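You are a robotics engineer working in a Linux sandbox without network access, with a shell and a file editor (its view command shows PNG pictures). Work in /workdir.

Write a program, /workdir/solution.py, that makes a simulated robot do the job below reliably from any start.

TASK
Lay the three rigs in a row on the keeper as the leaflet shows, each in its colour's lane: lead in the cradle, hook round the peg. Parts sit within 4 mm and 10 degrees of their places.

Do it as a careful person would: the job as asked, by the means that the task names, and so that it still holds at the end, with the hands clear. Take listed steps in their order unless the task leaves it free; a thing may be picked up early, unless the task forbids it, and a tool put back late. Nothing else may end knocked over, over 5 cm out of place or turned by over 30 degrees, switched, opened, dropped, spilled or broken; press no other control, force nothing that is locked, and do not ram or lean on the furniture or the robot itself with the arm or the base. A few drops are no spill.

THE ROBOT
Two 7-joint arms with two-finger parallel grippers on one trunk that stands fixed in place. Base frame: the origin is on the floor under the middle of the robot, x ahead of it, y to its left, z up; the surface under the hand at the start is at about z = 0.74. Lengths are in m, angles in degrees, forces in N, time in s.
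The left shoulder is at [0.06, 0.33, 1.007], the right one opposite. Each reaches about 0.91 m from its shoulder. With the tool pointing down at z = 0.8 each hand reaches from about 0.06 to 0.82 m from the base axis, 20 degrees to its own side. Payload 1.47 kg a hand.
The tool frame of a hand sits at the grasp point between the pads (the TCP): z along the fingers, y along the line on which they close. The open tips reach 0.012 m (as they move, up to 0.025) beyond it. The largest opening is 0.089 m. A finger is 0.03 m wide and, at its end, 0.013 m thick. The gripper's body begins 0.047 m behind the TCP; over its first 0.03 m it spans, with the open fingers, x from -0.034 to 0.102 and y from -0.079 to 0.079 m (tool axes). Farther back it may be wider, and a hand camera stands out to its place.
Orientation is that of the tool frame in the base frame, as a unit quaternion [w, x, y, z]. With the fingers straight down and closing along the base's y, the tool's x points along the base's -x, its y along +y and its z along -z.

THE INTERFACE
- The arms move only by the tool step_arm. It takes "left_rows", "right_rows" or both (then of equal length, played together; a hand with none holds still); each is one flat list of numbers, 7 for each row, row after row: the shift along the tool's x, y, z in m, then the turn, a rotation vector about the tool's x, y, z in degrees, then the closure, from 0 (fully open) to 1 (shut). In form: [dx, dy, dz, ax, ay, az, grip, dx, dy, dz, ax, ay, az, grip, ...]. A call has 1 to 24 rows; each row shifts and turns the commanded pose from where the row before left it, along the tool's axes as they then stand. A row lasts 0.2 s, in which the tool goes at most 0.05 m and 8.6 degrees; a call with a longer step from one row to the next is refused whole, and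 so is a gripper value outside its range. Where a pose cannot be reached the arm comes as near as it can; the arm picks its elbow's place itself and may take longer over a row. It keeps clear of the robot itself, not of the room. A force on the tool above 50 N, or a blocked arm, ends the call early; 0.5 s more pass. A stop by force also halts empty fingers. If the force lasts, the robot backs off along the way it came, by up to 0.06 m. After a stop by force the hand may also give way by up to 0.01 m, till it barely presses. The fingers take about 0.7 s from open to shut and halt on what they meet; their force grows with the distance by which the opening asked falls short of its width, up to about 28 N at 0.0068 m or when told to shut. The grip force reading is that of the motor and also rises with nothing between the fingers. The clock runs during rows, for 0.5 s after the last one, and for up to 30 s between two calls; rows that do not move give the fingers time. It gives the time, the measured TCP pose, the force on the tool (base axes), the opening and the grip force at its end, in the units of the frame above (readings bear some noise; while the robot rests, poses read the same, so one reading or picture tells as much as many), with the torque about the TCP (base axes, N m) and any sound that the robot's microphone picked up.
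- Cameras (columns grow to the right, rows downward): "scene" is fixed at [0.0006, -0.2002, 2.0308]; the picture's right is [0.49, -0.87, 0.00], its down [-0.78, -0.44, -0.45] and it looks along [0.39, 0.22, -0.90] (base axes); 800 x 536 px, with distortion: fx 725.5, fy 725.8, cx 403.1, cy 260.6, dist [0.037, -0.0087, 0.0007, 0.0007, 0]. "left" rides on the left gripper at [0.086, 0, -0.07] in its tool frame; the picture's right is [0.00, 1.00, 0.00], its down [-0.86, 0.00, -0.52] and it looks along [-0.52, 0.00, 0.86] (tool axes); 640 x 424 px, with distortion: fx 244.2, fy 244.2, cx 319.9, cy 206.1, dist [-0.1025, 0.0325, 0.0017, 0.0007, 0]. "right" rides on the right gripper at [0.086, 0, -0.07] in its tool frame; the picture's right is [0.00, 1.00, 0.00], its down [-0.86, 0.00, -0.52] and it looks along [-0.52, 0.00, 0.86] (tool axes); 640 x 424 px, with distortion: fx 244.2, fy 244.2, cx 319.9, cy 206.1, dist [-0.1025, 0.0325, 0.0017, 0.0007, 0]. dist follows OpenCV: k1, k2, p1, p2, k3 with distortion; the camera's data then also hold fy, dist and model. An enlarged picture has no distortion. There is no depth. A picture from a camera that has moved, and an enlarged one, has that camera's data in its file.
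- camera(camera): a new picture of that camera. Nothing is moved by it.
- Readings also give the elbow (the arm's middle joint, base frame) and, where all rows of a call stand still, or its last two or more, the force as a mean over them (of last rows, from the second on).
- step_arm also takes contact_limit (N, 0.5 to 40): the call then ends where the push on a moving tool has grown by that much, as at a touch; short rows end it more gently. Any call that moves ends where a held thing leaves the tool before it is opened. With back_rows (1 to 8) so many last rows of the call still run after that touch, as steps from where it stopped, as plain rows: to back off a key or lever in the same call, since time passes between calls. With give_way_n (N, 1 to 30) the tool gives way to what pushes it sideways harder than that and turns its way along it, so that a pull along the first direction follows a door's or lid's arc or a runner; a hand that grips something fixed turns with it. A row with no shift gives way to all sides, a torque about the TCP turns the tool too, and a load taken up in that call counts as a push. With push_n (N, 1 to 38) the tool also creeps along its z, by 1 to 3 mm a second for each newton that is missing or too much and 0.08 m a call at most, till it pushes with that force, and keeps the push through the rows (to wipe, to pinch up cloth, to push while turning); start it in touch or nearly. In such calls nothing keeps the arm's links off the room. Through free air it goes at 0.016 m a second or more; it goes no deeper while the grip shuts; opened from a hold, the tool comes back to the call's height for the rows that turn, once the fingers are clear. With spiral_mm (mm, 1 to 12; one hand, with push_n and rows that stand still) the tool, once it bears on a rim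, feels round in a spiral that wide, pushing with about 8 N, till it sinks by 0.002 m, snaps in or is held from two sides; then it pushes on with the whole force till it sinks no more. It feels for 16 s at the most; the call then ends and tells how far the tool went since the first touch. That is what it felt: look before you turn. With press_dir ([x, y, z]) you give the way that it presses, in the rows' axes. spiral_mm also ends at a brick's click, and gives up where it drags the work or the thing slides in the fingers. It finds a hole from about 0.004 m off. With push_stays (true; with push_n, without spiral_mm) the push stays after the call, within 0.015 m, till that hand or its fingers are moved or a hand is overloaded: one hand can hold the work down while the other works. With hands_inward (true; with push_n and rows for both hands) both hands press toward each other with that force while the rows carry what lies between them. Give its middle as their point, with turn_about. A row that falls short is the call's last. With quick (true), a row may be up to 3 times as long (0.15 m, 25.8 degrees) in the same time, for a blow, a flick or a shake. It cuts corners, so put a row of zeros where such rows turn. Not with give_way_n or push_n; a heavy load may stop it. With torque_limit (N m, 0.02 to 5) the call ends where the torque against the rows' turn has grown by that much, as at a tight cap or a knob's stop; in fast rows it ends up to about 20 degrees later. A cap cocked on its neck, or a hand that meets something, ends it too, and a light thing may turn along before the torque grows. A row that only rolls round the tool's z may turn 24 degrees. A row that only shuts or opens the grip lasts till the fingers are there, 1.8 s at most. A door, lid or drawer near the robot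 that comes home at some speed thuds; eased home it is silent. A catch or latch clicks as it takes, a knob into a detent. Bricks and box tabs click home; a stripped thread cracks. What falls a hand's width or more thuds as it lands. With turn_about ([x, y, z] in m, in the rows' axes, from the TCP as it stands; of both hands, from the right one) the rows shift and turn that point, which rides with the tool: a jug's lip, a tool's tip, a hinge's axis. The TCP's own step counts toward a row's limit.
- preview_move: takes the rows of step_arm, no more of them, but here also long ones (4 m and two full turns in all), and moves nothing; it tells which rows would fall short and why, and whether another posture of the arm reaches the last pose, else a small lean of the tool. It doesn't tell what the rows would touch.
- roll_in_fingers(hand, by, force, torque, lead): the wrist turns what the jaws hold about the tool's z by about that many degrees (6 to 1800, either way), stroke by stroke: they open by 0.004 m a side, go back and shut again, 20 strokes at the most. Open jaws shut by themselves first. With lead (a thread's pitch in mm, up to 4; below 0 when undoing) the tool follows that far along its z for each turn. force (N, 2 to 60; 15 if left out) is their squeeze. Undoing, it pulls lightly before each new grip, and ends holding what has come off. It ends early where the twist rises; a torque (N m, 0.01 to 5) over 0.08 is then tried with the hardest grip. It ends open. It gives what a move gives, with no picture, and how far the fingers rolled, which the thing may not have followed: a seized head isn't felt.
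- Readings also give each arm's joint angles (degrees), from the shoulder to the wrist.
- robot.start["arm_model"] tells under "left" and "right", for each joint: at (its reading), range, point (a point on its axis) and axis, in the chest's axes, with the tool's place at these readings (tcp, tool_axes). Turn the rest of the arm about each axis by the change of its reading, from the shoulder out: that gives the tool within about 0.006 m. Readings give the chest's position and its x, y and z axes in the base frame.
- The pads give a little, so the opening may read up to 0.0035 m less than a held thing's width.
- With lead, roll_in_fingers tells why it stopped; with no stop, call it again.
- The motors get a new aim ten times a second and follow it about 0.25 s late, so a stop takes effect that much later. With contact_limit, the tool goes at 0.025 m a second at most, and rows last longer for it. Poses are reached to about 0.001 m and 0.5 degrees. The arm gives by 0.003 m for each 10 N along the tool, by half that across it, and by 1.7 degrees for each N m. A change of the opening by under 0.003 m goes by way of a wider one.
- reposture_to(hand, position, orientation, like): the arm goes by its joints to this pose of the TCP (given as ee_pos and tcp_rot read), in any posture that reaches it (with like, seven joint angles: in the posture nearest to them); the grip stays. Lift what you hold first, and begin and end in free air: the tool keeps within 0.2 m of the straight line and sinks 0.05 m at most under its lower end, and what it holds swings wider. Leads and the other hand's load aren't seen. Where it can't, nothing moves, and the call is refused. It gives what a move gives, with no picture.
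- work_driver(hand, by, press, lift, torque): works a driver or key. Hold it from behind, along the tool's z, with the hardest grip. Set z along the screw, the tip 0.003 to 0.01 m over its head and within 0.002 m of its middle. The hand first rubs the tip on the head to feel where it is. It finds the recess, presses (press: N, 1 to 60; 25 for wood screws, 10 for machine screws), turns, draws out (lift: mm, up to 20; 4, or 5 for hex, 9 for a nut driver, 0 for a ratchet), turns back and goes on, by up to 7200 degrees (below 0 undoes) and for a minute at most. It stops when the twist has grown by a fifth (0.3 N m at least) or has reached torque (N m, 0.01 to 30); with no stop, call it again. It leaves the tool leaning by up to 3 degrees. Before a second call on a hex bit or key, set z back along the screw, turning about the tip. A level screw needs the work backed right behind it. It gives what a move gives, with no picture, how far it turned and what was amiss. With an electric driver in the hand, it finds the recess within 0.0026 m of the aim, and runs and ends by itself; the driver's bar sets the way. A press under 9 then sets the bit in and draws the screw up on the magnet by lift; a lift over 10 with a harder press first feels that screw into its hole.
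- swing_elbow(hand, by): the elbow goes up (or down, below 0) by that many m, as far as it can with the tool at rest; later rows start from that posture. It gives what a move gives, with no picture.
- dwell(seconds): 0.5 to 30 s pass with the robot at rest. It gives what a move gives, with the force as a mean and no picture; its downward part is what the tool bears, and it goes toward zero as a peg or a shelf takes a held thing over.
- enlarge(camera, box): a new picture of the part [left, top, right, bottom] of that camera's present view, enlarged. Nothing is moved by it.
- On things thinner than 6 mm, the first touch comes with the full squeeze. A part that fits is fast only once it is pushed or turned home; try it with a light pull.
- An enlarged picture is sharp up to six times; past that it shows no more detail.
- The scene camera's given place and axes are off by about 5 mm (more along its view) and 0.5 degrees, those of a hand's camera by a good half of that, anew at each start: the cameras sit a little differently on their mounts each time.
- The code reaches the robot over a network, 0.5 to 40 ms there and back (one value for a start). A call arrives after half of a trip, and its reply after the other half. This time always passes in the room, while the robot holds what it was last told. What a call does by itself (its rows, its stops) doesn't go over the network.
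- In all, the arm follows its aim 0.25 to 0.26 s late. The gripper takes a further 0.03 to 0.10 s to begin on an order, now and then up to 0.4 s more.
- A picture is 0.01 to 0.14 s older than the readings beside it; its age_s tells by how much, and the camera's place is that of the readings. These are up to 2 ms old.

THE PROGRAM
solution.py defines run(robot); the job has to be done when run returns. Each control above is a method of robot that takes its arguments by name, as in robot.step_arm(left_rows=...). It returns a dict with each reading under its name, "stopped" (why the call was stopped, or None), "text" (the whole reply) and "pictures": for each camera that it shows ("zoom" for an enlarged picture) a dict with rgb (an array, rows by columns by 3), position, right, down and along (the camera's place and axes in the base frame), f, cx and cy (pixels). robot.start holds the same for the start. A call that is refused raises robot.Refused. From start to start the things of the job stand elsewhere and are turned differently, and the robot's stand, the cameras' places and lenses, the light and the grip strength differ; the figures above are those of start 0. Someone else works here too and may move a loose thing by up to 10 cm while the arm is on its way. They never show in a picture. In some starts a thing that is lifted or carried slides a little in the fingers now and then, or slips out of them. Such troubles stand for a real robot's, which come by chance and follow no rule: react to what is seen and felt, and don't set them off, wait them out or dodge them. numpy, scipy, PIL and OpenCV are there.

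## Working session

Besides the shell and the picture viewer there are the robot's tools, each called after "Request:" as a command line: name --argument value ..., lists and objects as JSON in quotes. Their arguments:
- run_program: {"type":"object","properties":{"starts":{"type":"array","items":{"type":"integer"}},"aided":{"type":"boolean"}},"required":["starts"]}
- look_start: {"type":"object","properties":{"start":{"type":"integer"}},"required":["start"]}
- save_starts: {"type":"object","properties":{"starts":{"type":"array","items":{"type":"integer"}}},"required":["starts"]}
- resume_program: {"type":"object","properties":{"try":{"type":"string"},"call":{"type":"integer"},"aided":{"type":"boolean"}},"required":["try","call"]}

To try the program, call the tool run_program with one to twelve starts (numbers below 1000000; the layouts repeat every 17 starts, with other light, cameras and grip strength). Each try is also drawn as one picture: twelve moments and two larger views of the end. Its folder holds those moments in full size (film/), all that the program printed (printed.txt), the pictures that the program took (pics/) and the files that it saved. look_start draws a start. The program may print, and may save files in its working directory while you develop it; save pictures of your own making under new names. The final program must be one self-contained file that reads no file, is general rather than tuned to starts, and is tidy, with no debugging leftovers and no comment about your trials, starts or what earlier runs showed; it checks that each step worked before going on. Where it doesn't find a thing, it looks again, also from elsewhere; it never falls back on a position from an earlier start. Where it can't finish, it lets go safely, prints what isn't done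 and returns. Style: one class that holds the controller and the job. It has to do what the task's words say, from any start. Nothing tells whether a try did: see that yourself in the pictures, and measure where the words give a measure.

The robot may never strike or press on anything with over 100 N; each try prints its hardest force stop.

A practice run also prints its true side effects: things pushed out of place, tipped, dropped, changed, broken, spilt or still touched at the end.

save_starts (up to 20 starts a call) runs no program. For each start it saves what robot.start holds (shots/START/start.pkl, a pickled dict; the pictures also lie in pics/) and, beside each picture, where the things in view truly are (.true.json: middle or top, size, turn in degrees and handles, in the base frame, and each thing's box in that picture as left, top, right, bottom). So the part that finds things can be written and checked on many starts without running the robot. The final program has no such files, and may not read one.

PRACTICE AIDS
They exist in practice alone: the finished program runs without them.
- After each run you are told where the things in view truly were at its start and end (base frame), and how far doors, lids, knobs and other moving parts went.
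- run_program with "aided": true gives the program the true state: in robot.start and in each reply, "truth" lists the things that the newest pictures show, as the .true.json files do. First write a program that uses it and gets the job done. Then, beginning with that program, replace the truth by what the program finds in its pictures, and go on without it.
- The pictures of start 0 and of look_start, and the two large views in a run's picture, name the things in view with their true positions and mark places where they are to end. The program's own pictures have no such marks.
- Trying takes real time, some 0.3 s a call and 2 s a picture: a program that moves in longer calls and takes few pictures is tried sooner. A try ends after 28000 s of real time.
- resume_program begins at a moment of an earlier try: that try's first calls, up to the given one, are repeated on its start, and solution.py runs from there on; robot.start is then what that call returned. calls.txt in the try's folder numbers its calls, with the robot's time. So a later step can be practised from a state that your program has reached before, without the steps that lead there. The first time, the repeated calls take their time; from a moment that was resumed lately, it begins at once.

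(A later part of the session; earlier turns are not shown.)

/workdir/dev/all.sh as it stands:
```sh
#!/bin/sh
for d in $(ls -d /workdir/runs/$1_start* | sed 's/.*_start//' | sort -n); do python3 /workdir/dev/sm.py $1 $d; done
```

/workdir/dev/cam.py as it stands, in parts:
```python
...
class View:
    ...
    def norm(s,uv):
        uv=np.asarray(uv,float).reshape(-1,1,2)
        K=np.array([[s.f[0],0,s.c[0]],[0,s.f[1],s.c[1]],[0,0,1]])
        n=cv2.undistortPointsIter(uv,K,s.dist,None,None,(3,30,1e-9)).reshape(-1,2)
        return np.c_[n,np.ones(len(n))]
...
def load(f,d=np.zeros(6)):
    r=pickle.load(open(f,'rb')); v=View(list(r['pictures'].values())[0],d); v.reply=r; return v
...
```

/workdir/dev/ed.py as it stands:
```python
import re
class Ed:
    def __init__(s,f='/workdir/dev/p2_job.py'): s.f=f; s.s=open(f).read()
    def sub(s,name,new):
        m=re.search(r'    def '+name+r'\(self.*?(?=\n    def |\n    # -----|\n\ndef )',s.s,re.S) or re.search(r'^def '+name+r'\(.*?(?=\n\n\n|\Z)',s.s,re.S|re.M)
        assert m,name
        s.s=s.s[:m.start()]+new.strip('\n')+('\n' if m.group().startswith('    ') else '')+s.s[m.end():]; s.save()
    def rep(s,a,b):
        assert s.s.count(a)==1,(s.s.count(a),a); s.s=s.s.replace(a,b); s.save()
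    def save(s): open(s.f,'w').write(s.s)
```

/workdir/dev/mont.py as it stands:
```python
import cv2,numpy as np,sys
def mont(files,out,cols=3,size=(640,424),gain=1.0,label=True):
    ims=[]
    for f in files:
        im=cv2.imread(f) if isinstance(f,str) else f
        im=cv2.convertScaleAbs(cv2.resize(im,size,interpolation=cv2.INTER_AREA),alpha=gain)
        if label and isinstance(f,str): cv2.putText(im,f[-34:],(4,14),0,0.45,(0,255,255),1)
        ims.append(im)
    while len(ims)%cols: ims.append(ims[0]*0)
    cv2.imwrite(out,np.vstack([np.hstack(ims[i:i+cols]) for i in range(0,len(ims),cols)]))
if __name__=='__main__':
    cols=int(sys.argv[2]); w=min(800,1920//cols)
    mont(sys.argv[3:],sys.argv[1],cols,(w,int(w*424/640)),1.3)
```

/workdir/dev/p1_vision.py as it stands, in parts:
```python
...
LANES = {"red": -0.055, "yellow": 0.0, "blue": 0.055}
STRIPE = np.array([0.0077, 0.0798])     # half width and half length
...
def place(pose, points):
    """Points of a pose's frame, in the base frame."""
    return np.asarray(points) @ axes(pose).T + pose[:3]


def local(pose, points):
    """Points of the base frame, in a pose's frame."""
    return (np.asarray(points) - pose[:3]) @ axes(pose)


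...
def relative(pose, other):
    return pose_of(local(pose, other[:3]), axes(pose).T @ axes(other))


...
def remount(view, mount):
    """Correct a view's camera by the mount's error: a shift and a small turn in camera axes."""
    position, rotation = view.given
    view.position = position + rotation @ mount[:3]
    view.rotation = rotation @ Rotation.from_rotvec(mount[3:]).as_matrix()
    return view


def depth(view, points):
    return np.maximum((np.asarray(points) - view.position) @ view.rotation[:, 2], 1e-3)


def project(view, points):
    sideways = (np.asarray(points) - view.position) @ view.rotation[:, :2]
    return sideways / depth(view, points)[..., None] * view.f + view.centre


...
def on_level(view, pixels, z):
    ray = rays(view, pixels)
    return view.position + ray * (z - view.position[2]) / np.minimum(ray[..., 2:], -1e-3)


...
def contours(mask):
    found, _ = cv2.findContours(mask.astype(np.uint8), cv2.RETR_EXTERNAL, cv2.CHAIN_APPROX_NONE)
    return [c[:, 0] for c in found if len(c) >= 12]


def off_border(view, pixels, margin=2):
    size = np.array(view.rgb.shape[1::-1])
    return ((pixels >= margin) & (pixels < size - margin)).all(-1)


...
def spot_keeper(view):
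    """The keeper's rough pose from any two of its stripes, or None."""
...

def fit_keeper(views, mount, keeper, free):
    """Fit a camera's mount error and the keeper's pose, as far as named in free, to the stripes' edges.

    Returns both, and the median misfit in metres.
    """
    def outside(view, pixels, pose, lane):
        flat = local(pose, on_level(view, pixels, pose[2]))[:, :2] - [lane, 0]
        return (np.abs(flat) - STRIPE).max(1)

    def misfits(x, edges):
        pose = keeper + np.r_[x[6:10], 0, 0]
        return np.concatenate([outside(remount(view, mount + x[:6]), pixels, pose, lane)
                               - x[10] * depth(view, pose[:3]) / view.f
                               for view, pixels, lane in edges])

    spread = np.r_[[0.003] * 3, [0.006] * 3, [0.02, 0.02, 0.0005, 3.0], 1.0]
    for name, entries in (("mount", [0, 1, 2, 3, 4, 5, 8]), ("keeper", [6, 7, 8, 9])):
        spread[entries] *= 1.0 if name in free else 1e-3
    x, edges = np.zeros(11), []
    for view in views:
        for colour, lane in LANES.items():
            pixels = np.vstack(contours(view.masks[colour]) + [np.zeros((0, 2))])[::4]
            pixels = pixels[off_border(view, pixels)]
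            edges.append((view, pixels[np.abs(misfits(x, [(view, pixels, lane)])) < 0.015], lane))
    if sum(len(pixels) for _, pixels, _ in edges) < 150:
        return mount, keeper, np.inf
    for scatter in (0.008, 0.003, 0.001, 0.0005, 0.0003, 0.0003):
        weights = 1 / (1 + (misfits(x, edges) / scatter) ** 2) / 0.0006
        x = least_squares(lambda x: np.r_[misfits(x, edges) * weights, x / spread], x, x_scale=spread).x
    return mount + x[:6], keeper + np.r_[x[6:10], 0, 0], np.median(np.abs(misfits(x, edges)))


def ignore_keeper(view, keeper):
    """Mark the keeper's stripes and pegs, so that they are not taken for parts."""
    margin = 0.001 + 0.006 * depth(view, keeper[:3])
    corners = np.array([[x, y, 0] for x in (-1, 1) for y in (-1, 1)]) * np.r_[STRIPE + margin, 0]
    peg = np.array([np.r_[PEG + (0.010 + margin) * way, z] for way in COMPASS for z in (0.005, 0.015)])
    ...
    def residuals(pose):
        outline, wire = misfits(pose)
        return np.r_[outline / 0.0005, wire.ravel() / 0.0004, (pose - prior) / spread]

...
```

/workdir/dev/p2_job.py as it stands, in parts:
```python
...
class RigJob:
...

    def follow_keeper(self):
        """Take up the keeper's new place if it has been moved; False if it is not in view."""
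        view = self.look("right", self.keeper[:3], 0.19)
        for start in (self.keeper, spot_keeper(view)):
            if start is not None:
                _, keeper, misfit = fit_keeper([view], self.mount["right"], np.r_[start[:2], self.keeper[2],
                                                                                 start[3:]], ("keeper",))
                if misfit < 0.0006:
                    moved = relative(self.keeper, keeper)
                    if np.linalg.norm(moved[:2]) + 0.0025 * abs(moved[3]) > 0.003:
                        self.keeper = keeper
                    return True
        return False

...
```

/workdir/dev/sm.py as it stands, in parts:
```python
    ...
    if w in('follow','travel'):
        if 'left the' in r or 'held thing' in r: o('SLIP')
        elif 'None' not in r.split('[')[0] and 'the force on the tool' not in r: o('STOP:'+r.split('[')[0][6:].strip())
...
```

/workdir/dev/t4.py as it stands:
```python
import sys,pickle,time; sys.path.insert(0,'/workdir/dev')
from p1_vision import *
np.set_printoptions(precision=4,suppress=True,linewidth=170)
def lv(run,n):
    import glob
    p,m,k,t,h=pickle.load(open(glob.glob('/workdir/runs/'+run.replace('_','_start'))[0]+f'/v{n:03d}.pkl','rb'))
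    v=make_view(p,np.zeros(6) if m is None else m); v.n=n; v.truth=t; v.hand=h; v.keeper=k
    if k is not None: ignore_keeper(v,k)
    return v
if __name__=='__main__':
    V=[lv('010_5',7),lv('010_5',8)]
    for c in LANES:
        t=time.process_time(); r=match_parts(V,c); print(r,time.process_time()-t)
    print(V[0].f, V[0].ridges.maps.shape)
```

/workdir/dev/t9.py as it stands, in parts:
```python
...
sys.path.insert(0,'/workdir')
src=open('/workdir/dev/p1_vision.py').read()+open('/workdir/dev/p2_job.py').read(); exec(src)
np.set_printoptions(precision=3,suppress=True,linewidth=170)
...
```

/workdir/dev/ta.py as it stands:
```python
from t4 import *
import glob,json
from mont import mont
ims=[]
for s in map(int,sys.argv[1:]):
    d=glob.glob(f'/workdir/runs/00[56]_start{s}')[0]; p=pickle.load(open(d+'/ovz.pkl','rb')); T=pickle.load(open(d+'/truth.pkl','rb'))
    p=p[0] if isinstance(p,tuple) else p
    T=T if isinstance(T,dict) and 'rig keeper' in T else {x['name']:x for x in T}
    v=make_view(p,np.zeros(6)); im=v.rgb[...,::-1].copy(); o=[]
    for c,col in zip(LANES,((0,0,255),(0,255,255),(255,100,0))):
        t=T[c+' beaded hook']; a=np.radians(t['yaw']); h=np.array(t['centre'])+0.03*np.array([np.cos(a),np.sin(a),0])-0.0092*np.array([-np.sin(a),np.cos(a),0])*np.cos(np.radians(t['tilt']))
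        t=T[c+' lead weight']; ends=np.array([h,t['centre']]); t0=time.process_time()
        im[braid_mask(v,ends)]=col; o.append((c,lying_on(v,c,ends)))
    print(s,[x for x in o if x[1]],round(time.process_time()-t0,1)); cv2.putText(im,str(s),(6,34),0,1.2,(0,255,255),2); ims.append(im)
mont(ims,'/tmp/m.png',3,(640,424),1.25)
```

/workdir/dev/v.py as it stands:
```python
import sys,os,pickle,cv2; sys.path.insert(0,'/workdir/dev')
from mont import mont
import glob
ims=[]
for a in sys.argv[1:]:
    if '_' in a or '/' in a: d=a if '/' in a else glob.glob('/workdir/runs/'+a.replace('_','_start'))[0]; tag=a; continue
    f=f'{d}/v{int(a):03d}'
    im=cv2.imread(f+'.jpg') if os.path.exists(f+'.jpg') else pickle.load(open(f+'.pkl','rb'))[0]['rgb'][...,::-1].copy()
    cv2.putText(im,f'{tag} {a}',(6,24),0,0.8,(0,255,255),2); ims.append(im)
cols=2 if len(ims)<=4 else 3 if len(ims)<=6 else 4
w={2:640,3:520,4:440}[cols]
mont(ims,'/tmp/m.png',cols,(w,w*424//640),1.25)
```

```bash
cd /workdir/dev; grep -h "keeper [0-9]" ../runs/01[2-9]*/log.txt | awk '$3<=12' | cut -c1-170 | head -30; cat > tb.py <<'E'
from t4 import *
import glob
for run in sys.argv[1:]:
    V=[lv(run,n) for n in range(1,7)]
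    for v in V:
        remount(v,np.zeros(6)); print(spot_keeper(v))
    print([t['centre'] for t in V[0].truth if 'keeper' in t['name']])
E
python3 tb.py 019_2 019_1; python3 v.py 019_2 1 2 3 4 5 6
```

```text
  25.4   keeper 6 [0.3532 -0.3291 0.7516 0.5 0.0 0.0] [-3.  -2.5  0.5] [-0.    0.29 -0.26] 0.14 [0.36, -0.33, 0.753]
  65.4    keeper 11 [0.3534 -0.3281 0.7516 0.5 0.0 0.0] [-3.  -2.5  0.5] [-0.    0.29 -0.26] 0.27 [0.36, -0.33, 0.753]
  26.2   keeper 6 [0.3527 -0.3313 0.7518 -0.2 0.0 0.0] [ 0.3 -1.1  7.3] [-0.08  0.15  0.1 ] 0.13 [0.36, -0.33, 0.753]
  73.4    keeper 11 [0.3522 -0.3317 0.7518 -0.3 0.0 0.0] [ 0.3 -1.1  7.3] [-0.08  0.15  0.1 ] 0.26 [0.36, -0.33, 0.753]
  25.0   keeper 6 [0.5024 -0.2794 0.7517 0.3 0.0 0.0] [-1.7 -2.2 -1.3] [-0.23  0.2  -0.45] 0.17 [0.51, -0.28, 0.753]
  68.4    keeper 11 [0.5017 -0.2791 0.7517 0.2 0.0 0.0] [-1.7 -2.2 -1.3] [-0.23  0.2  -0.45] 0.30 [0.51, -0.28, 0.753]
  24.4   keeper 6 [0.5020 -0.3295 0.7513 0.3 0.0 0.0] [ 0.1 -0.2  1. ] [-0.02  0.24 -0.32] 0.15 [0.51, -0.33, 0.753]
  70.0    keeper 11 [0.5028 -0.3291 0.7513 0.2 0.0 0.0] [ 0.1 -0.2  1. ] [-0.02  0.24 -0.32] 0.24 [0.51, -0.33, 0.753]
  24.9   keeper 6 [0.5024 -0.2792 0.7518 -0.3 0.0 0.0] [-0.6 -1.9 -1.4] [-0.16 -0.04  0.09] 0.15 [0.51, -0.28, 0.753]
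  24.3   keeper 6 [0.5021 -0.3296 0.7516 0.3 0.0 0.0] [0.3 0.3 1. ] [ 0.02  0.22 -0.33] 0.13 [0.51, -0.33, 0.753]
  26.3   keeper 6 [0.3529 -0.3311 0.7517 -0.3 0.0 0.0] [ 0.2 -0.9  7.6] [0.   0.14 0.13] 0.14 [0.36, -0.33, 0.753]
  71.8    keeper 11 [0.3540 -0.3306 0.7517 -0.2 0.0 0.0] [ 0.2 -0.9  7.6] [0.   0.14 0.13] 0.29 [0.36, -0.33, 0.753]
  25.2   keeper 6 [0.5025 -0.2793 0.7519 -0.1 0.0 0.0] [-1.1 -2.2 -1.5] [-0.26  0.08 -0.14] 0.15 [0.51, -0.28, 0.753]
  68.2    keeper 11 [0.5021 -0.2788 0.7519 -0.1 0.0 0.0] [-1.1 -2.2 -1.5] [-0.26  0.08 -0.14] 0.25 [0.51, -0.28, 0.753]
  26.2   keeper 6 [0.3529 -0.3310 0.7518 -0.2 0.0 0.0] [ 0.  -1.   7.4] [-0.04  0.16  0.03] 0.13 [0.36, -0.33, 0.753]
  24.9   keeper 6 [0.5025 -0.2793 0.7518 -0.3 0.0 0.0] [-0.5 -1.8 -1.5] [-0.13 -0.07  0.14] 0.16 [0.51, -0.28, 0.753]
  25.5   keeper 6 [0.3532 -0.3290 0.7516 0.1 0.0 0.0] [-2.5 -1.7  0.6] [0.15 0.15 0.04] 0.15 [0.36, -0.33, 0.753]
  24.7   keeper 6 [0.3540 -0.2805 0.7515 -0.4 0.0 0.0] [2.3 2.9 2.7] [-0.07  0.04  0.21] 0.15 [0.36, -0.28, 0.753]
  26.3   keeper 6 [0.3528 -0.3310 0.7518 -0.1 0.0 0.0] [-0.1 -0.9  7.4] [-0.    0.22 -0.07] 0.13 [0.36, -0.33, 0.753]
  71.5    keeper 11 [0.3536 -0.3304 0.7518 -0.0 0.0 0.0] [-0.1 -0.9  7.4] [-0.    0.22 -0.07] 0.24 [0.36, -0.33, 0.753]
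  25.1   keeper 6 [0.5024 -0.2793 0.7517 -0.3 0.0 0.0] [-0.7 -2.3 -1.4] [-0.24 -0.04  0.15] 0.15 [0.51, -0.28, 0.753]
  68.3    keeper 11 [0.5031 -0.2782 0.7517 -0.5 0.0 0.0] [-0.7 -2.3 -1.4] [-0.24 -0.04  0.15] 0.29 [0.51, -0.28, 0.753]
  24.7   keeper 6 [0.5036 -0.2802 0.7516 0.0 0.0 0.0] [ 0.   2.5 -3.9] [-0.15  0.1  -0.14] 0.13 [0.51, -0.28, 0.753]
  70.0    keeper 11 [0.5039 -0.2800 0.7516 -0.0 0.0 0.0] [ 0.   2.5 -3.9] [-0.15  0.1  -0.14] 0.24 [0.51, -0.28, 0.753]
  26.2   keeper 6 [0.5032 -0.3288 0.7513 0.0 0.0 0.0] [ 1.4 -0.7 -1.5] [-0.16  0.07  0.11] 0.18 [0.51, -0.33, 0.753]
  67.3    keeper 11 [0.5030 -0.3287 0.7513 -0.0 0.0 0.0] [ 1.4 -0.7 -1.5] [-0.16  0.07  0.11] 0.37 [0.51, -0.33, 0.753]
  25.2   keeper 6 [0.3452 -0.3815 0.7521 -0.2 0.0 0.0] [-2.1  3.4  1.5] [-0.92  0.14  0.05] 0.29 [0.36, -0.38, 0.753]
  25.1   keeper 6 [0.4539 -0.2803 0.7517 -0.5 0.0 0.0] [-0.5 -1.  -0.6] [-0.11  0.14  0.35] 0.13 [0.46, -0.28, 0.753]
  44.2    keeper 10 [0.4540 -0.2803 0.7517 -0.5 0.0 0.0] [-1.1 -0.3 -0.6] [-0.26 -0.03  0.83] 0.13 [0.46, -0.28, 0.753]
[ 0.3454 -0.3771  0.752  -0.6485  0.      0.    ]
[ 0.3463 -0.3782  0.752   0.0091  0.      0.    ]
[ 0.3466 -0.3779  0.752  -0.0123  0.      0.    ]
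[ 0.3537 -0.3743  0.752  -0.1058  0.      0.    ]
[ 0.3579 -0.3816  0.752  -0.1662  0.      0.    ]
[ 0.358  -0.3813  0.752   0.0051  0.      0.    ]
[[0.36, -0.38, 0.753]]
[ 0.5006 -0.3279  0.752  -0.1267  0.      0.    ]
[ 0.5014 -0.3285  0.752   0.121   0.      0.    ]
[ 0.5015 -0.3282  0.752   0.1136  0.      0.    ]
[ 0.5035 -0.327   0.752   0.1062  0.      0.    ]
[ 0.505  -0.3294  0.752   0.0843  0.      0.    ]
[ 0.5051 -0.3289  0.752   0.1855  0.      0.    ]
[[0.51, -0.33, 0.753]]
```

View /tmp/m.png

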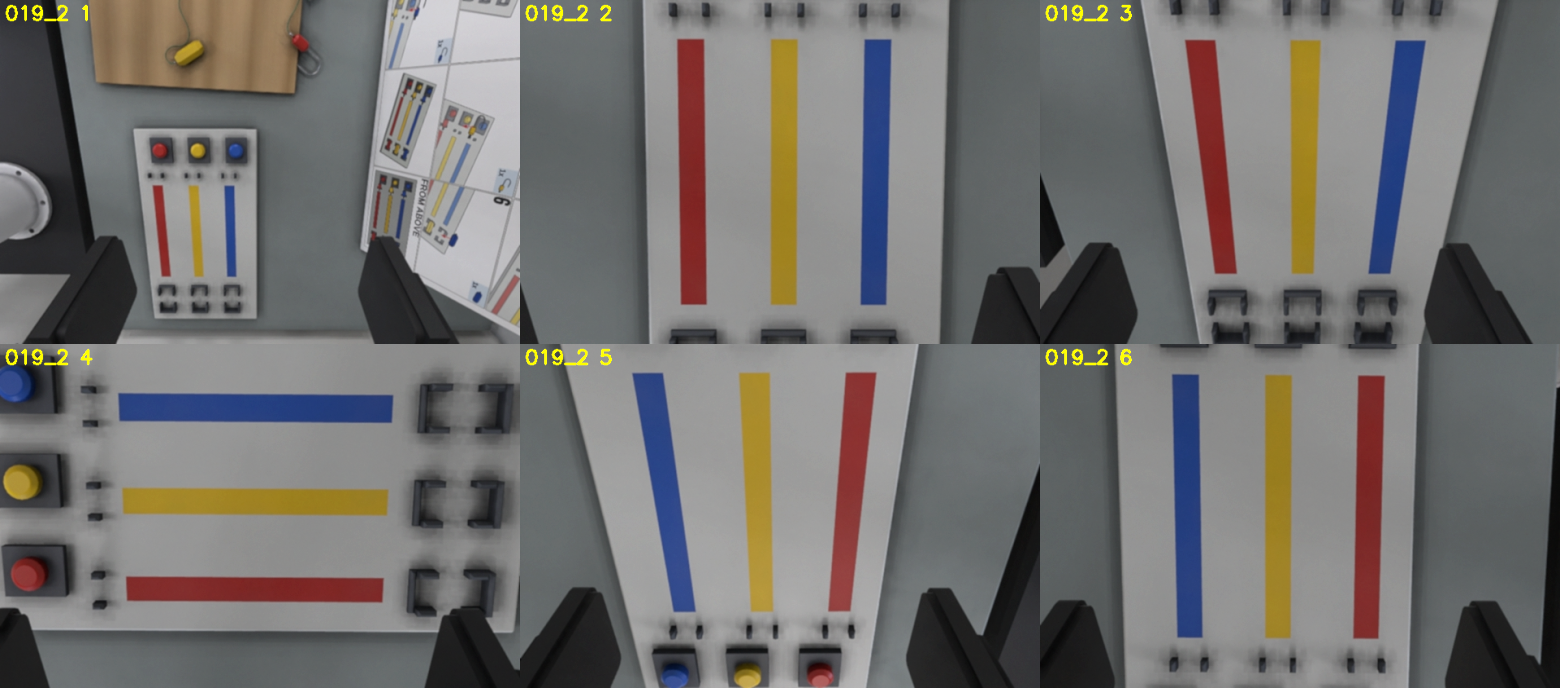

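```bash
cd /workdir/dev; cat > e1.py <<'E'
from ed import Ed
e=Ed('/workdir/dev/p1_vision.py')
e.sub('fit_keeper','''
def fit_keeper(views, mount, keeper, free):
    """Fit a camera's mount error and the keeper's pose, as far as named in free, to the stripes.

    Returns both, and the median misfit of the stripes' edges in metres.
    """
    def on_keeper(x, view, pixels):
        pose = keeper + np.r_[x[6:10], 0, 0]
        return local(pose, on_level(remount(view, mount + x[:6]), pixels, pose[2]))[:, :2]

    def misfits(x, edges):
        return np.concatenate([(np.abs(on_keeper(x, view, pixels) - [lane, 0]) - STRIPE).max(1)
                               - x[10] * depth(view, keeper[:3]) / view.f for view, pixels, lane in edges])

    def solve(residuals, x):
        return least_squares(lambda x: np.r_[np.ravel(residuals(x)), x / spread], x, x_scale=spread).x

    spread = np.r_[[0.003] * 3, [0.006] * 3, [0.02, 0.02, 0.0005, 3.0], 1.0]
    for name, entries in (("mount", [0, 1, 2, 3, 4, 5, 8]), ("keeper", [6, 7, 8, 9])):
        spread[entries] *= 1.0 if name in free else 1e-3
    ends = np.array([[x, y, 0] for x in LANES.values() for y in (-STRIPE[1], STRIPE[1])])
    spotted = [(view, project(view, place(pose, ends)))
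               for view, pose in zip(views, map(spot_keeper, views)) if pose is not None]
    x = solve(lambda x: [(on_keeper(x, *seen) - ends[:, :2]) / 0.002 for seen in spotted], np.zeros(11))
    edges = []
    for view, (colour, lane) in product(views, LANES.items()):
        pixels = np.vstack(contours(view.masks[colour]) + [np.zeros((0, 2))])[::4]
        pixels = pixels[off_border(view, pixels)]
        edges.append((view, pixels[np.abs(misfits(x, [(view, pixels, lane)])) < 0.015], lane))
    if sum(len(pixels) for _, pixels, _ in edges) < 150:
        return mount, keeper, np.inf
    for scatter in (0.008, 0.003, 0.001, 0.0005, 0.0003, 0.0003):
        weights = 1 / (1 + (misfits(x, edges) / scatter) ** 2) / 0.0006
        x = solve(lambda x: misfits(x, edges) * weights, x)
    return mount + x[:6], keeper + np.r_[x[6:10], 0, 0], np.median(np.abs(misfits(x, edges)))
''')
e=Ed()
e.sub('follow_keeper','''
    def follow_keeper(self, view):
        """Take up the keeper's new place if it has been moved; False if it is not in view."""
        _, keeper, misfit = fit_keeper([view], self.mount["right"], self.keeper, ("keeper",))
        moved = relative(self.keeper, keeper)
        if misfit < 0.0006 and np.linalg.norm(moved[:2]) + 0.0025 * abs(moved[3]) > 0.003:
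            self.keeper = keeper
        return misfit < 0.0006
''')
E
python3 e1.py; cat > tb.py <<'E'
from t4 import *
import glob,re
for run in sys.argv[1:]:
    V=[lv(run,n) for n in range(1,7)]
    for v in V: remount(v,np.zeros(6))
    k=spot_keeper(V[0]); t=time.process_time()
    m,k,mis=fit_keeper(V[1:],np.zeros(6),k,('mount','keeper'))
    print(run,k,(m[:3]*1000).round(1),np.degrees(m[3:]).round(2),round(mis*1000,2),[t['centre'] for t in V[0].truth if 'keeper' in t['name']],round(time.process_time()-t,1))
    L=open('/workdir/runs/'+run.replace('_','_start')+'/log.txt').read()
    for n,old in re.findall(r'keeper (\d+) (\[[^]]*\])',L)[1:6]:
        v=lv(run,int(n)); remount(v,m)
        r=fit_keeper([v],m,k+[0.06,0.03,0,5,0,0],('keeper',)); r2=fit_keeper([v],m,k,('keeper',))
        print('   ',n,old,r[1][[0,1,3]],round(r[2]*1000,2),r2[1][[0,1,3]],round(r2[2]*1000,2))
E
python3 tb.py 019_2 019_1 019_0 017_16; python3 -c "
import pickle,glob
d=glob.glob('/workdir/runs/00[56]_start1')[0]; import os; print(os.listdir(d)); p=pickle.load(open(d+'/ovz.pkl','rb')); print(type(p), p.keys() if hasattr(p,'keys') else [type(x) for x in p])"
```

```text
019_2 [ 0.3523 -0.3798  0.7515 -0.042   0.      0.    ] [ 5.1  0.5 -0. ] [-0.17  0.13 -0.08] 0.13 [[0.36, -0.38, 0.753]] 1.3
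    15 [0.3458 -0.3877 0.7521 -0.5 0.0 0.0] [ 0.4123 -0.3498  4.958 ] inf [ 0.3522 -0.3797 -0.1679] 0.27
    64 [0.3459 -0.3884 0.7521 -0.5 0.0 0.0] [ 0.4123 -0.3498  4.958 ] inf [ 0.3522 -0.3803 -0.0858] 0.24
    69 [0.3457 -0.3879 0.7521 -0.5 0.0 0.0] [ 0.4123 -0.3498  4.958 ] inf [ 0.3521 -0.3795 -0.1096] 0.24
    76 [0.3460 -0.3879 0.7521 -0.5 0.0 0.0] [ 0.4123 -0.3498  4.958 ] inf [ 0.3523 -0.3799 -0.1175] 0.26
    93 [0.3463 -0.3878 0.7521 -0.6 0.0 0.0] [ 0.4123 -0.3498  4.958 ] inf [ 0.3527 -0.3799 -0.1411] 0.26
019_1 [ 0.5032 -0.3288  0.7513  0.0099  0.      0.    ] [ 1.4 -0.7 -1.5] [-0.16  0.07  0.11] 0.18 [[0.51, -0.33, 0.753]] 1.3
    11 [0.5030 -0.3287 0.7513 -0.0 0.0 0.0] [ 0.5632 -0.2988  5.0099] inf [ 0.503  -0.3287 -0.0155] 0.37
    26 [0.5033 -0.3286 0.7513 -0.1 0.0 0.0] [ 0.5632 -0.2988  5.0099] inf [ 0.5033 -0.3286 -0.0547] 0.23
    41 [0.5029 -0.3289 0.7513 -0.1 0.0 0.0] [ 0.5632 -0.2988  5.0099] inf [ 0.5029 -0.3289 -0.122 ] 0.41
    48 [0.5032 -0.3290 0.7513 -0.2 0.0 0.0] [ 0.5632 -0.2988  5.0099] inf [ 0.5032 -0.329  -0.1697] 0.42
    71 [0.5030 -0.3281 0.7513 -0.2 0.0 0.0] [ 0.5632 -0.2988  5.0099] inf [ 0.503  -0.3281 -0.1506] 0.44
019_0 [ 0.5036 -0.2802  0.7516  0.0051  0.      0.    ] [ 0.   2.5 -3.9] [-0.15  0.1  -0.13] 0.13 [[0.51, -0.28, 0.753]] 1.4
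    11 [0.5039 -0.2800 0.7516 -0.0 0.0 0.0] [ 0.5039 -0.28   -0.0294] 0.24 [ 0.5039 -0.28   -0.0366] 0.24
    30 [0.5037 -0.2800 0.7516 -0.1 0.0 0.0] [ 0.5636 -0.2502  5.0051] inf [ 0.5037 -0.28   -0.074 ] 0.29
    37 [0.5037 -0.2800 0.7516 -0.0 0.0 0.0] [ 0.5636 -0.2502  5.0051] inf [ 0.5037 -0.28   -0.048 ] 0.27
    56 [0.5039 -0.2799 0.7516 -0.0 0.0 0.0] [ 0.5636 -0.2502  5.0051] inf [ 0.5039 -0.2799 -0.0179] 0.23
    71 [0.5036 -0.2798 0.7516 -0.1 0.0 0.0] [ 0.5636 -0.2502  5.0051] inf [ 0.5036 -0.2798 -0.0788] 0.3
017_16 [ 0.3532 -0.329   0.7516  0.1359  0.      0.    ] [-2.5 -1.7  0.5] [0.15 0.15 0.04] 0.15 [[0.36, -0.33, 0.753]] 1.4
    19 [0.3535 -0.3288 0.7516 0.0 0.0 0.0] [ 0.3535 -0.3288  0.0435] 0.23 [ 0.3535 -0.3288  0.0339] 0.23
    22 [0.3526 -0.3288 0.7516 0.2 0.0 0.0] [ 0.4132 -0.299   5.1359] inf [ 0.3526 -0.3288  0.1514] 0.27
    30 [0.3531 -0.3283 0.7516 0.1 0.0 0.0] [ 0.4132 -0.299   5.1359] inf [ 0.3531 -0.3283  0.0712] 0.2
    37 [0.3507 -0.3352 0.7516 0.0 0.0 0.0] [ 0.3507 -0.3352  0.0504] 0.28 [ 0.3507 -0.3352  0.0421] 0.28
    58 [0.3506 -0.3346 0.7516 0.1 0.0 0.0] [ 0.3506 -0.3346  0.0991] 0.34 [ 0.3506 -0.3346  0.0895] 0.34
['k1.png', 'red_hook1.png', 'yellow_hook1.pkl', 'yellow_hook0.pkl', 'film', 'ov.pkl', 'red_lead0.png', 'ovz.pkl', 'calls.txt', 'solution.py', 'yellow_lead1.pkl', 'k0.png', 'blue_lead0.png', 'red_hook1.pkl', 'yellow_lead0.png', 'ov2.png', 'red_lead1.png', 'ov2.pkl', 'yellow_lead0.pkl', 'ovz.png', 'red_lead1.pkl', 'blue_lead1.pkl', 'blue_lead0.pkl', 'blue_hook1.pkl', 'yellow_hook1.png', 'yellow_hook0.png', 'k2.pkl', 'red_hook0.pkl', 'printed.txt', 'blue_hook1.png', 'truth.pkl', 'blue_hook0.png', 'k0.pkl', 'red_lead0.pkl', 'pics', 'red_hook0.png', 'yellow_lead1.png', 'ov.png', 'blue_hook0.pkl', 'k2.png', 'film.png', 'k1.pkl',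 'blue_lead1.png']
<class 'dict'> dict_keys(['stopped', 'text', '1.54 times; it has an f, cx and cy of its own', 'truth', 'pictures'])
```

```bash
cd /workdir/dev; sed -i "s/p=p\[0\] if isinstance(p,tuple) else p/p=p['pictures']['zoom']/" ta.py; python3 ta.py 0 1 2 3 4 5 6 7 8 9 10 11 12 13 14 15 16; python3 ta.py 1 2 3 8 11 12 13 15 9 >/dev/null
```

```text
0 [] 0.4
1 [('red', ['yellow'])] 0.4
2 [('red', ['blue']), ('blue', ['red'])] 0.4
3 [('yellow', ['blue'])] 0.4
4 [] 0.4
5 [] 0.4
6 [] 0.4
7 [] 0.4
8 [('blue', ['red'])] 0.4
9 [] 0.4
10 [] 0.4
11 [('yellow', ['blue'])] 0.3
12 [] 0.4
13 [('yellow', ['blue']), ('blue', ['yellow'])] 0.4
14 [] 0.4
15 [('yellow', ['blue'])] 0.4
16 [] 0.3
```

View /tmp/m.png

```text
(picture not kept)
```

```bash
cd /workdir; grep -n "def follow_keeper" -A8 dev/p2_job.py; grep -n "def on_keeper" dev/p1_vision.py; grep -h -i "block" runs/019_start[03]/log.txt | sed -E 's/ +/ /g' | cut -c1-190 | head -24
```

```text
300:    def follow_keeper(self, view):
301-        """Take up the keeper's new place if it has been moved; False if it is not in view."""
302-        _, keeper, misfit = fit_keeper([view], self.mount["right"], self.keeper, ("keeper",))
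303-        moved = relative(self.keeper, keeper)
304-        if misfit < 0.0006 and np.linalg.norm(moved[:2]) + 0.0025 * abs(moved[3]) > 0.003:
305-            self.keeper = keeper
306-        return misfit < 0.0006
307-
308-    def survey(self, colour):
183:    def on_keeper(x, view, pixels):
 673.9 travel right the arm was blocked; t [0.5191 -0.3292 1.1065 90.5 -17.6 -0.4] off [75.5 -0.4 8.9] F [-0.2, -0.2, -0.7] w 0.0887 J3 -11.1 cr 0.061
 771.0 travel right the arm was blocked; t [0.5044 -0.3300 1.1083 90.7 -17.6 -0.9] off [60.8 -1.2 10.7] F [0.4, -0.4, 0.3] w 0.0887 J3 -5.9 cr 0.060
 804.7 travel right the arm was blocked; t [0.5354 -0.3328 1.1037 90.4 -16.8 -0.2] off [91.8 -3.9 6.1] F [0.7, 0.2, -1.4] w 0.0887 J3 -13.0 cr 0.061
 834.0 travel right the arm was blocked; t [0.5351 -0.3318 1.1036 90.1 -16.9 -0.3] off [91.5 -3. 6. ] F [0.1, 0.0, -0.3] w 0.0887 J3 -12.0 cr 0.061
 866.4 travel right the arm was blocked; t [0.5360 -0.3322 1.1045 90.2 -16.7 -0.3] off [92.4 -3.4 7. ] F [-0.4, -0.3, -1.1] w 0.0887 J3 -13.6 cr 0.061
 893.5 travel right the arm was blocked; t [0.5362 -0.3315 1.1039 90.5 -16.7 -0.5] off [92.6 -2.7 6.3] F [-0.1, -0.5, 0.1] w 0.0887 J3 -11.0 cr 0.061
1015.6 travel right the arm was blocked; t [0.5206 -0.3289 1.1065 90.6 -17.7 -0.3] off [77. -0. 8.9] F [0.3, -0.8, -0.3] w 0.0887 J3 -9.3 cr 0.061
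1098.5 travel right the arm was blocked; t [0.5375 -0.3318 1.1043 90.1 -16.8 -0.3] off [93.9 -2.9 6.7] F [-0.6, -0.3, -0.4] w 0.0887 J3 -11.1 cr 0.061
1149.1 travel right the arm was blocked; t [0.5357 -0.3320 1.1045 90.0 -17.1 -0.3] off [92.1 -3.1 6.9] F [0.3, -0.4, -0.6] w 0.0887 J3 -12.9 cr 0.061
1186.3 travel right the arm was blocked; t [0.5352 -0.3315 1.1046 90.6 -17.1 -0.6] off [91.6 -2.6 7. ] F [0.3, -0.3, -0.8] w 0.0887 J3 -12.0 cr 0.061
 403.4 travel right the arm was blocked; t [0.4949 -0.3309 1.1018 91.4 -16.5 -0.4] off [102.5 2.7 4.1] F [0.0, -0.2, -0.2] w 0.0889 J3 -18.7 cr 0.062
 450.8 travel right the arm was blocked; t [0.4972 -0.3341 1.1021 90.9 -16.1 -0.5] off [104.7 -0.5 4.4] F [0.1, -0.1, 0.5] w 0.089 J3 -14.3 cr 0.059
```

```bash
cd /workdir; sed -i "s/if 'left the' in r or 'held thing' in r/if 'held thing' in r/" dev/sm.py; dev/all.sh 019 | cut -c1-1500
```

```text
0: cal-right |25 survey:r |33 fetch:rh |90 lead:r ring0/t180 ok[90 t180] |132 hook:r ok[88 t0] ok[90 t180] |180 survey:y |188 fetch:yh |246 lead:y ring-60/t56 shift |275 fetch:yh |326 lead:y ring0/t0 ok[90 t0] |361 hook:y ok[89 t0] ok[90 t0] |405 survey:b |414 fetch:bh |468 lead:b ring0/t180 ok[91 t180] |506 hook:b ok[89 t0] BAD(v68)[89 t0] |567 survey:b ONLY(hook) |584 fetch:bh rub MISS(v79) |613 survey:b |623 lead:b EXAM-NONE(v86) |636 survey:b |647 lead:b EXAM-NONE(v93) |660 survey:b STOP:the arm was blocked; t |677 lead:b EXAM-NONE(v102) |697 survey:b |704 lead:b EXAM-NONE(v108) |718 survey:b |725 lead:b EXAM-NONE(v114) |737 survey:b |748 lead:b EXAM-NONE(v121) |760 survey:b STOP:the arm was blocked; t |774 lead:b EXAM-NONE(v130) |794 survey:b STOP:the arm was blocked; t |812 lead:b EXAM-NONE(v140) |823 survey:b STOP:the arm was blocked; t |835 lead:b EXAM-NONE(v148) |855 survey:b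 STOP:the arm was blocked; t |871 lead:b EXAM-NONE(v157) |882 survey:b STOP:the arm was blocked; t |894 lead:b EXAM-NONE(v165) |905 survey:b |913 lead:b EXAM-NONE(v171) |932 survey:b |944 lead:b EXAM-NONE(v179) |956 survey:b |964 lead:b EXAM-NONE(v185) |978 survey:b |985 lead:b EXAM-NONE(v191) |1004 survey:b STOP:the arm was blocked; t |1016 lead:b EXAM-NONE(v199) |1028 survey:b |1044 lead:b EXAM-NONE(v208) |1064 survey:b |1074 lead:b EXAM-NONE(v215) |1086 survey:b STOP:the arm was blocked; t |1103 lead:b EXAM-NONE(v224) |1114 survey:b |1125 lead:b EXAM-NONE(v231) |1137 survey:b STOP:the arm was 
1: cal-right |26 survey:r |35 fetch:rh |86 lead:r ring0/t0 ok[91 t0] |124 hook:r ok[92 t0] BAD(v25)[80 t13] |177 nudge:rl ok[90 t0] |190 survey:y |197 fetch:yh rub MISS(v32) |221 fetch:yh rub MISS(v34) |243 fetch:yh rub MISS(v36) |266 fetch:yh SIDE(v38) shift |293 fetch:yh |344 lead:y ring-60/t60 shift |374 fetch:yh |424 lead:y ring0/t0 ok[91 t0] |459 hook:y roll_over |478 hook:y roll_over |498 hook:y ok[88 t0] ok[91 t0] |546 survey:b |553 fetch:bh |609 lead:b ring0/t0 BAD(v78)[90 t11] |645 nudge:bl ok[90 t0] |658 hook:b ok[89 t0] ok[90 t0] ok[90 t0] ok[92 t0] ok[91 t0] ok[88 t0] ok[90 t0] ok[89 t0] END 758
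2: cal-right |25 survey:r |33 fetch:rh MISS(v10) |54 fetch:rh rub MISS(v12) |83 fetch:rh |139 lead:r EXAM-NONE(v19) |152 survey:r |160 lead:r EXAM-NONE(v25) |170 survey:r |177 lead:r EXAM-NONE(v31) |195 survey:r |202 lead:r EXAM-NONE(v37) |213 survey:r |220 fetch:rh rub MISS(v41) |247 fetch:rh rub MISS(v43) |270 fetch:rl EXAM-NONE(v47) |289 survey:r |295 fetch:rl EXAM-NONE(v53) |306 survey:r |313 fetch:rl EXAM-NONE(v59) |324 survey:r |330 fetch:rh SLIP abandon |372 survey:r |380 fetch:rh F13 |433 lead:r ring60/t119 shift |465 fetch:rh |514 lead:r SIDE(v78) SLIP shift |540 survey:r |547 lead:r SIDE(v82) SLIP shift |572 survey:r |580 lead:r rub MISS(v86) |608 lead:r shift SLIP |627 survey:r |635 fetch:rh |688 lead:r SIDE(v95) SLIP shift |714 survey:r |721 lead:r rub MISS(v99) |748 lead:r rub MISS(v101) |774 lead:r rub MISS(v103) |799 fetch:rh |848 lead:r rub MISS(v108) |877 lead:r rub MISS(v110) |902 lead:r rub MISS(v112) |928 lead:r rub MISS(v114) |950 survey:y |958 fetch:yh rub MISS(v118) |986 fetch:yh rub MISS(v120) |1013 fetch:yh rub MISS(v122) |1035 fetch:yh rub MISS(v124) |1057 fetch:yh |1106 lead:y rub MISS(v129) |1131 lead:y rub MISS(v131) |1152 lead:y rub MISS(v133) |1174 lead:y rub MISS(v135) |1200 fetch:yh rub MISS(v137) |1230 fetch:yh rub MISS(v139) |1252 fetch:yl SLIP HOIST-FAIL abandon |1273 survey:b |1281 fetch:bh rub MISS(v145) |1306 fetch:bh if self.state['clock'] > CAP: raise TimeoutError TimeoutError END 1308
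3: cal-right |25 survey:r |33 fetch:rh cal-left rub MISS(v12) |68 fetch:rh MISS(v14) |86 fetch:rh EXAM-NONE(v18) |103 survey:r ONLY(lead) |128 fetch:rl EXAM-NONE(v18) |139 survey:y |149 fetch:yh |202 lead:y ring0/t180 BAD(v38)[88 t144] |239 nudge:yl ok[89 t120] |253 hook:y BAD(v49)[83 t19] BAD(v49)[83 t19] |300 nudge:yh BAD(v52)[85 t16] |315 nudge:yh ok[89 t0] |328 survey:b |341 lead:b ring0/t0 BAD(v66)[91 t0] |386 lead:b EXAM-NONE(v71) |397 survey:b STOP:the arm was blocked; t ONLY(hook) |415 fetch:bh rub MISS(v79) |445 survey:b STOP:the arm was blocked; t |454 nudge:bl ok[91 t0] |473 hook:b SIDE(v86) shift |506 hook:b roll_over |522 hook:b roll_over |543 hook:b ok[90 t0] ok[91 t0] BAD(v97)[91 t0] BAD(v102)[-144 t14] ok[87 t120] ok[91 t0] ok[91 t0] ok[90 t0] |651 survey:r ONLY(hook) |669 fetch:rh EXAM-NONE(v121) |681 survey:r |689 fetch:rh IndexError: index 709 is out of bounds for axis 1 with size 700 END 705
```

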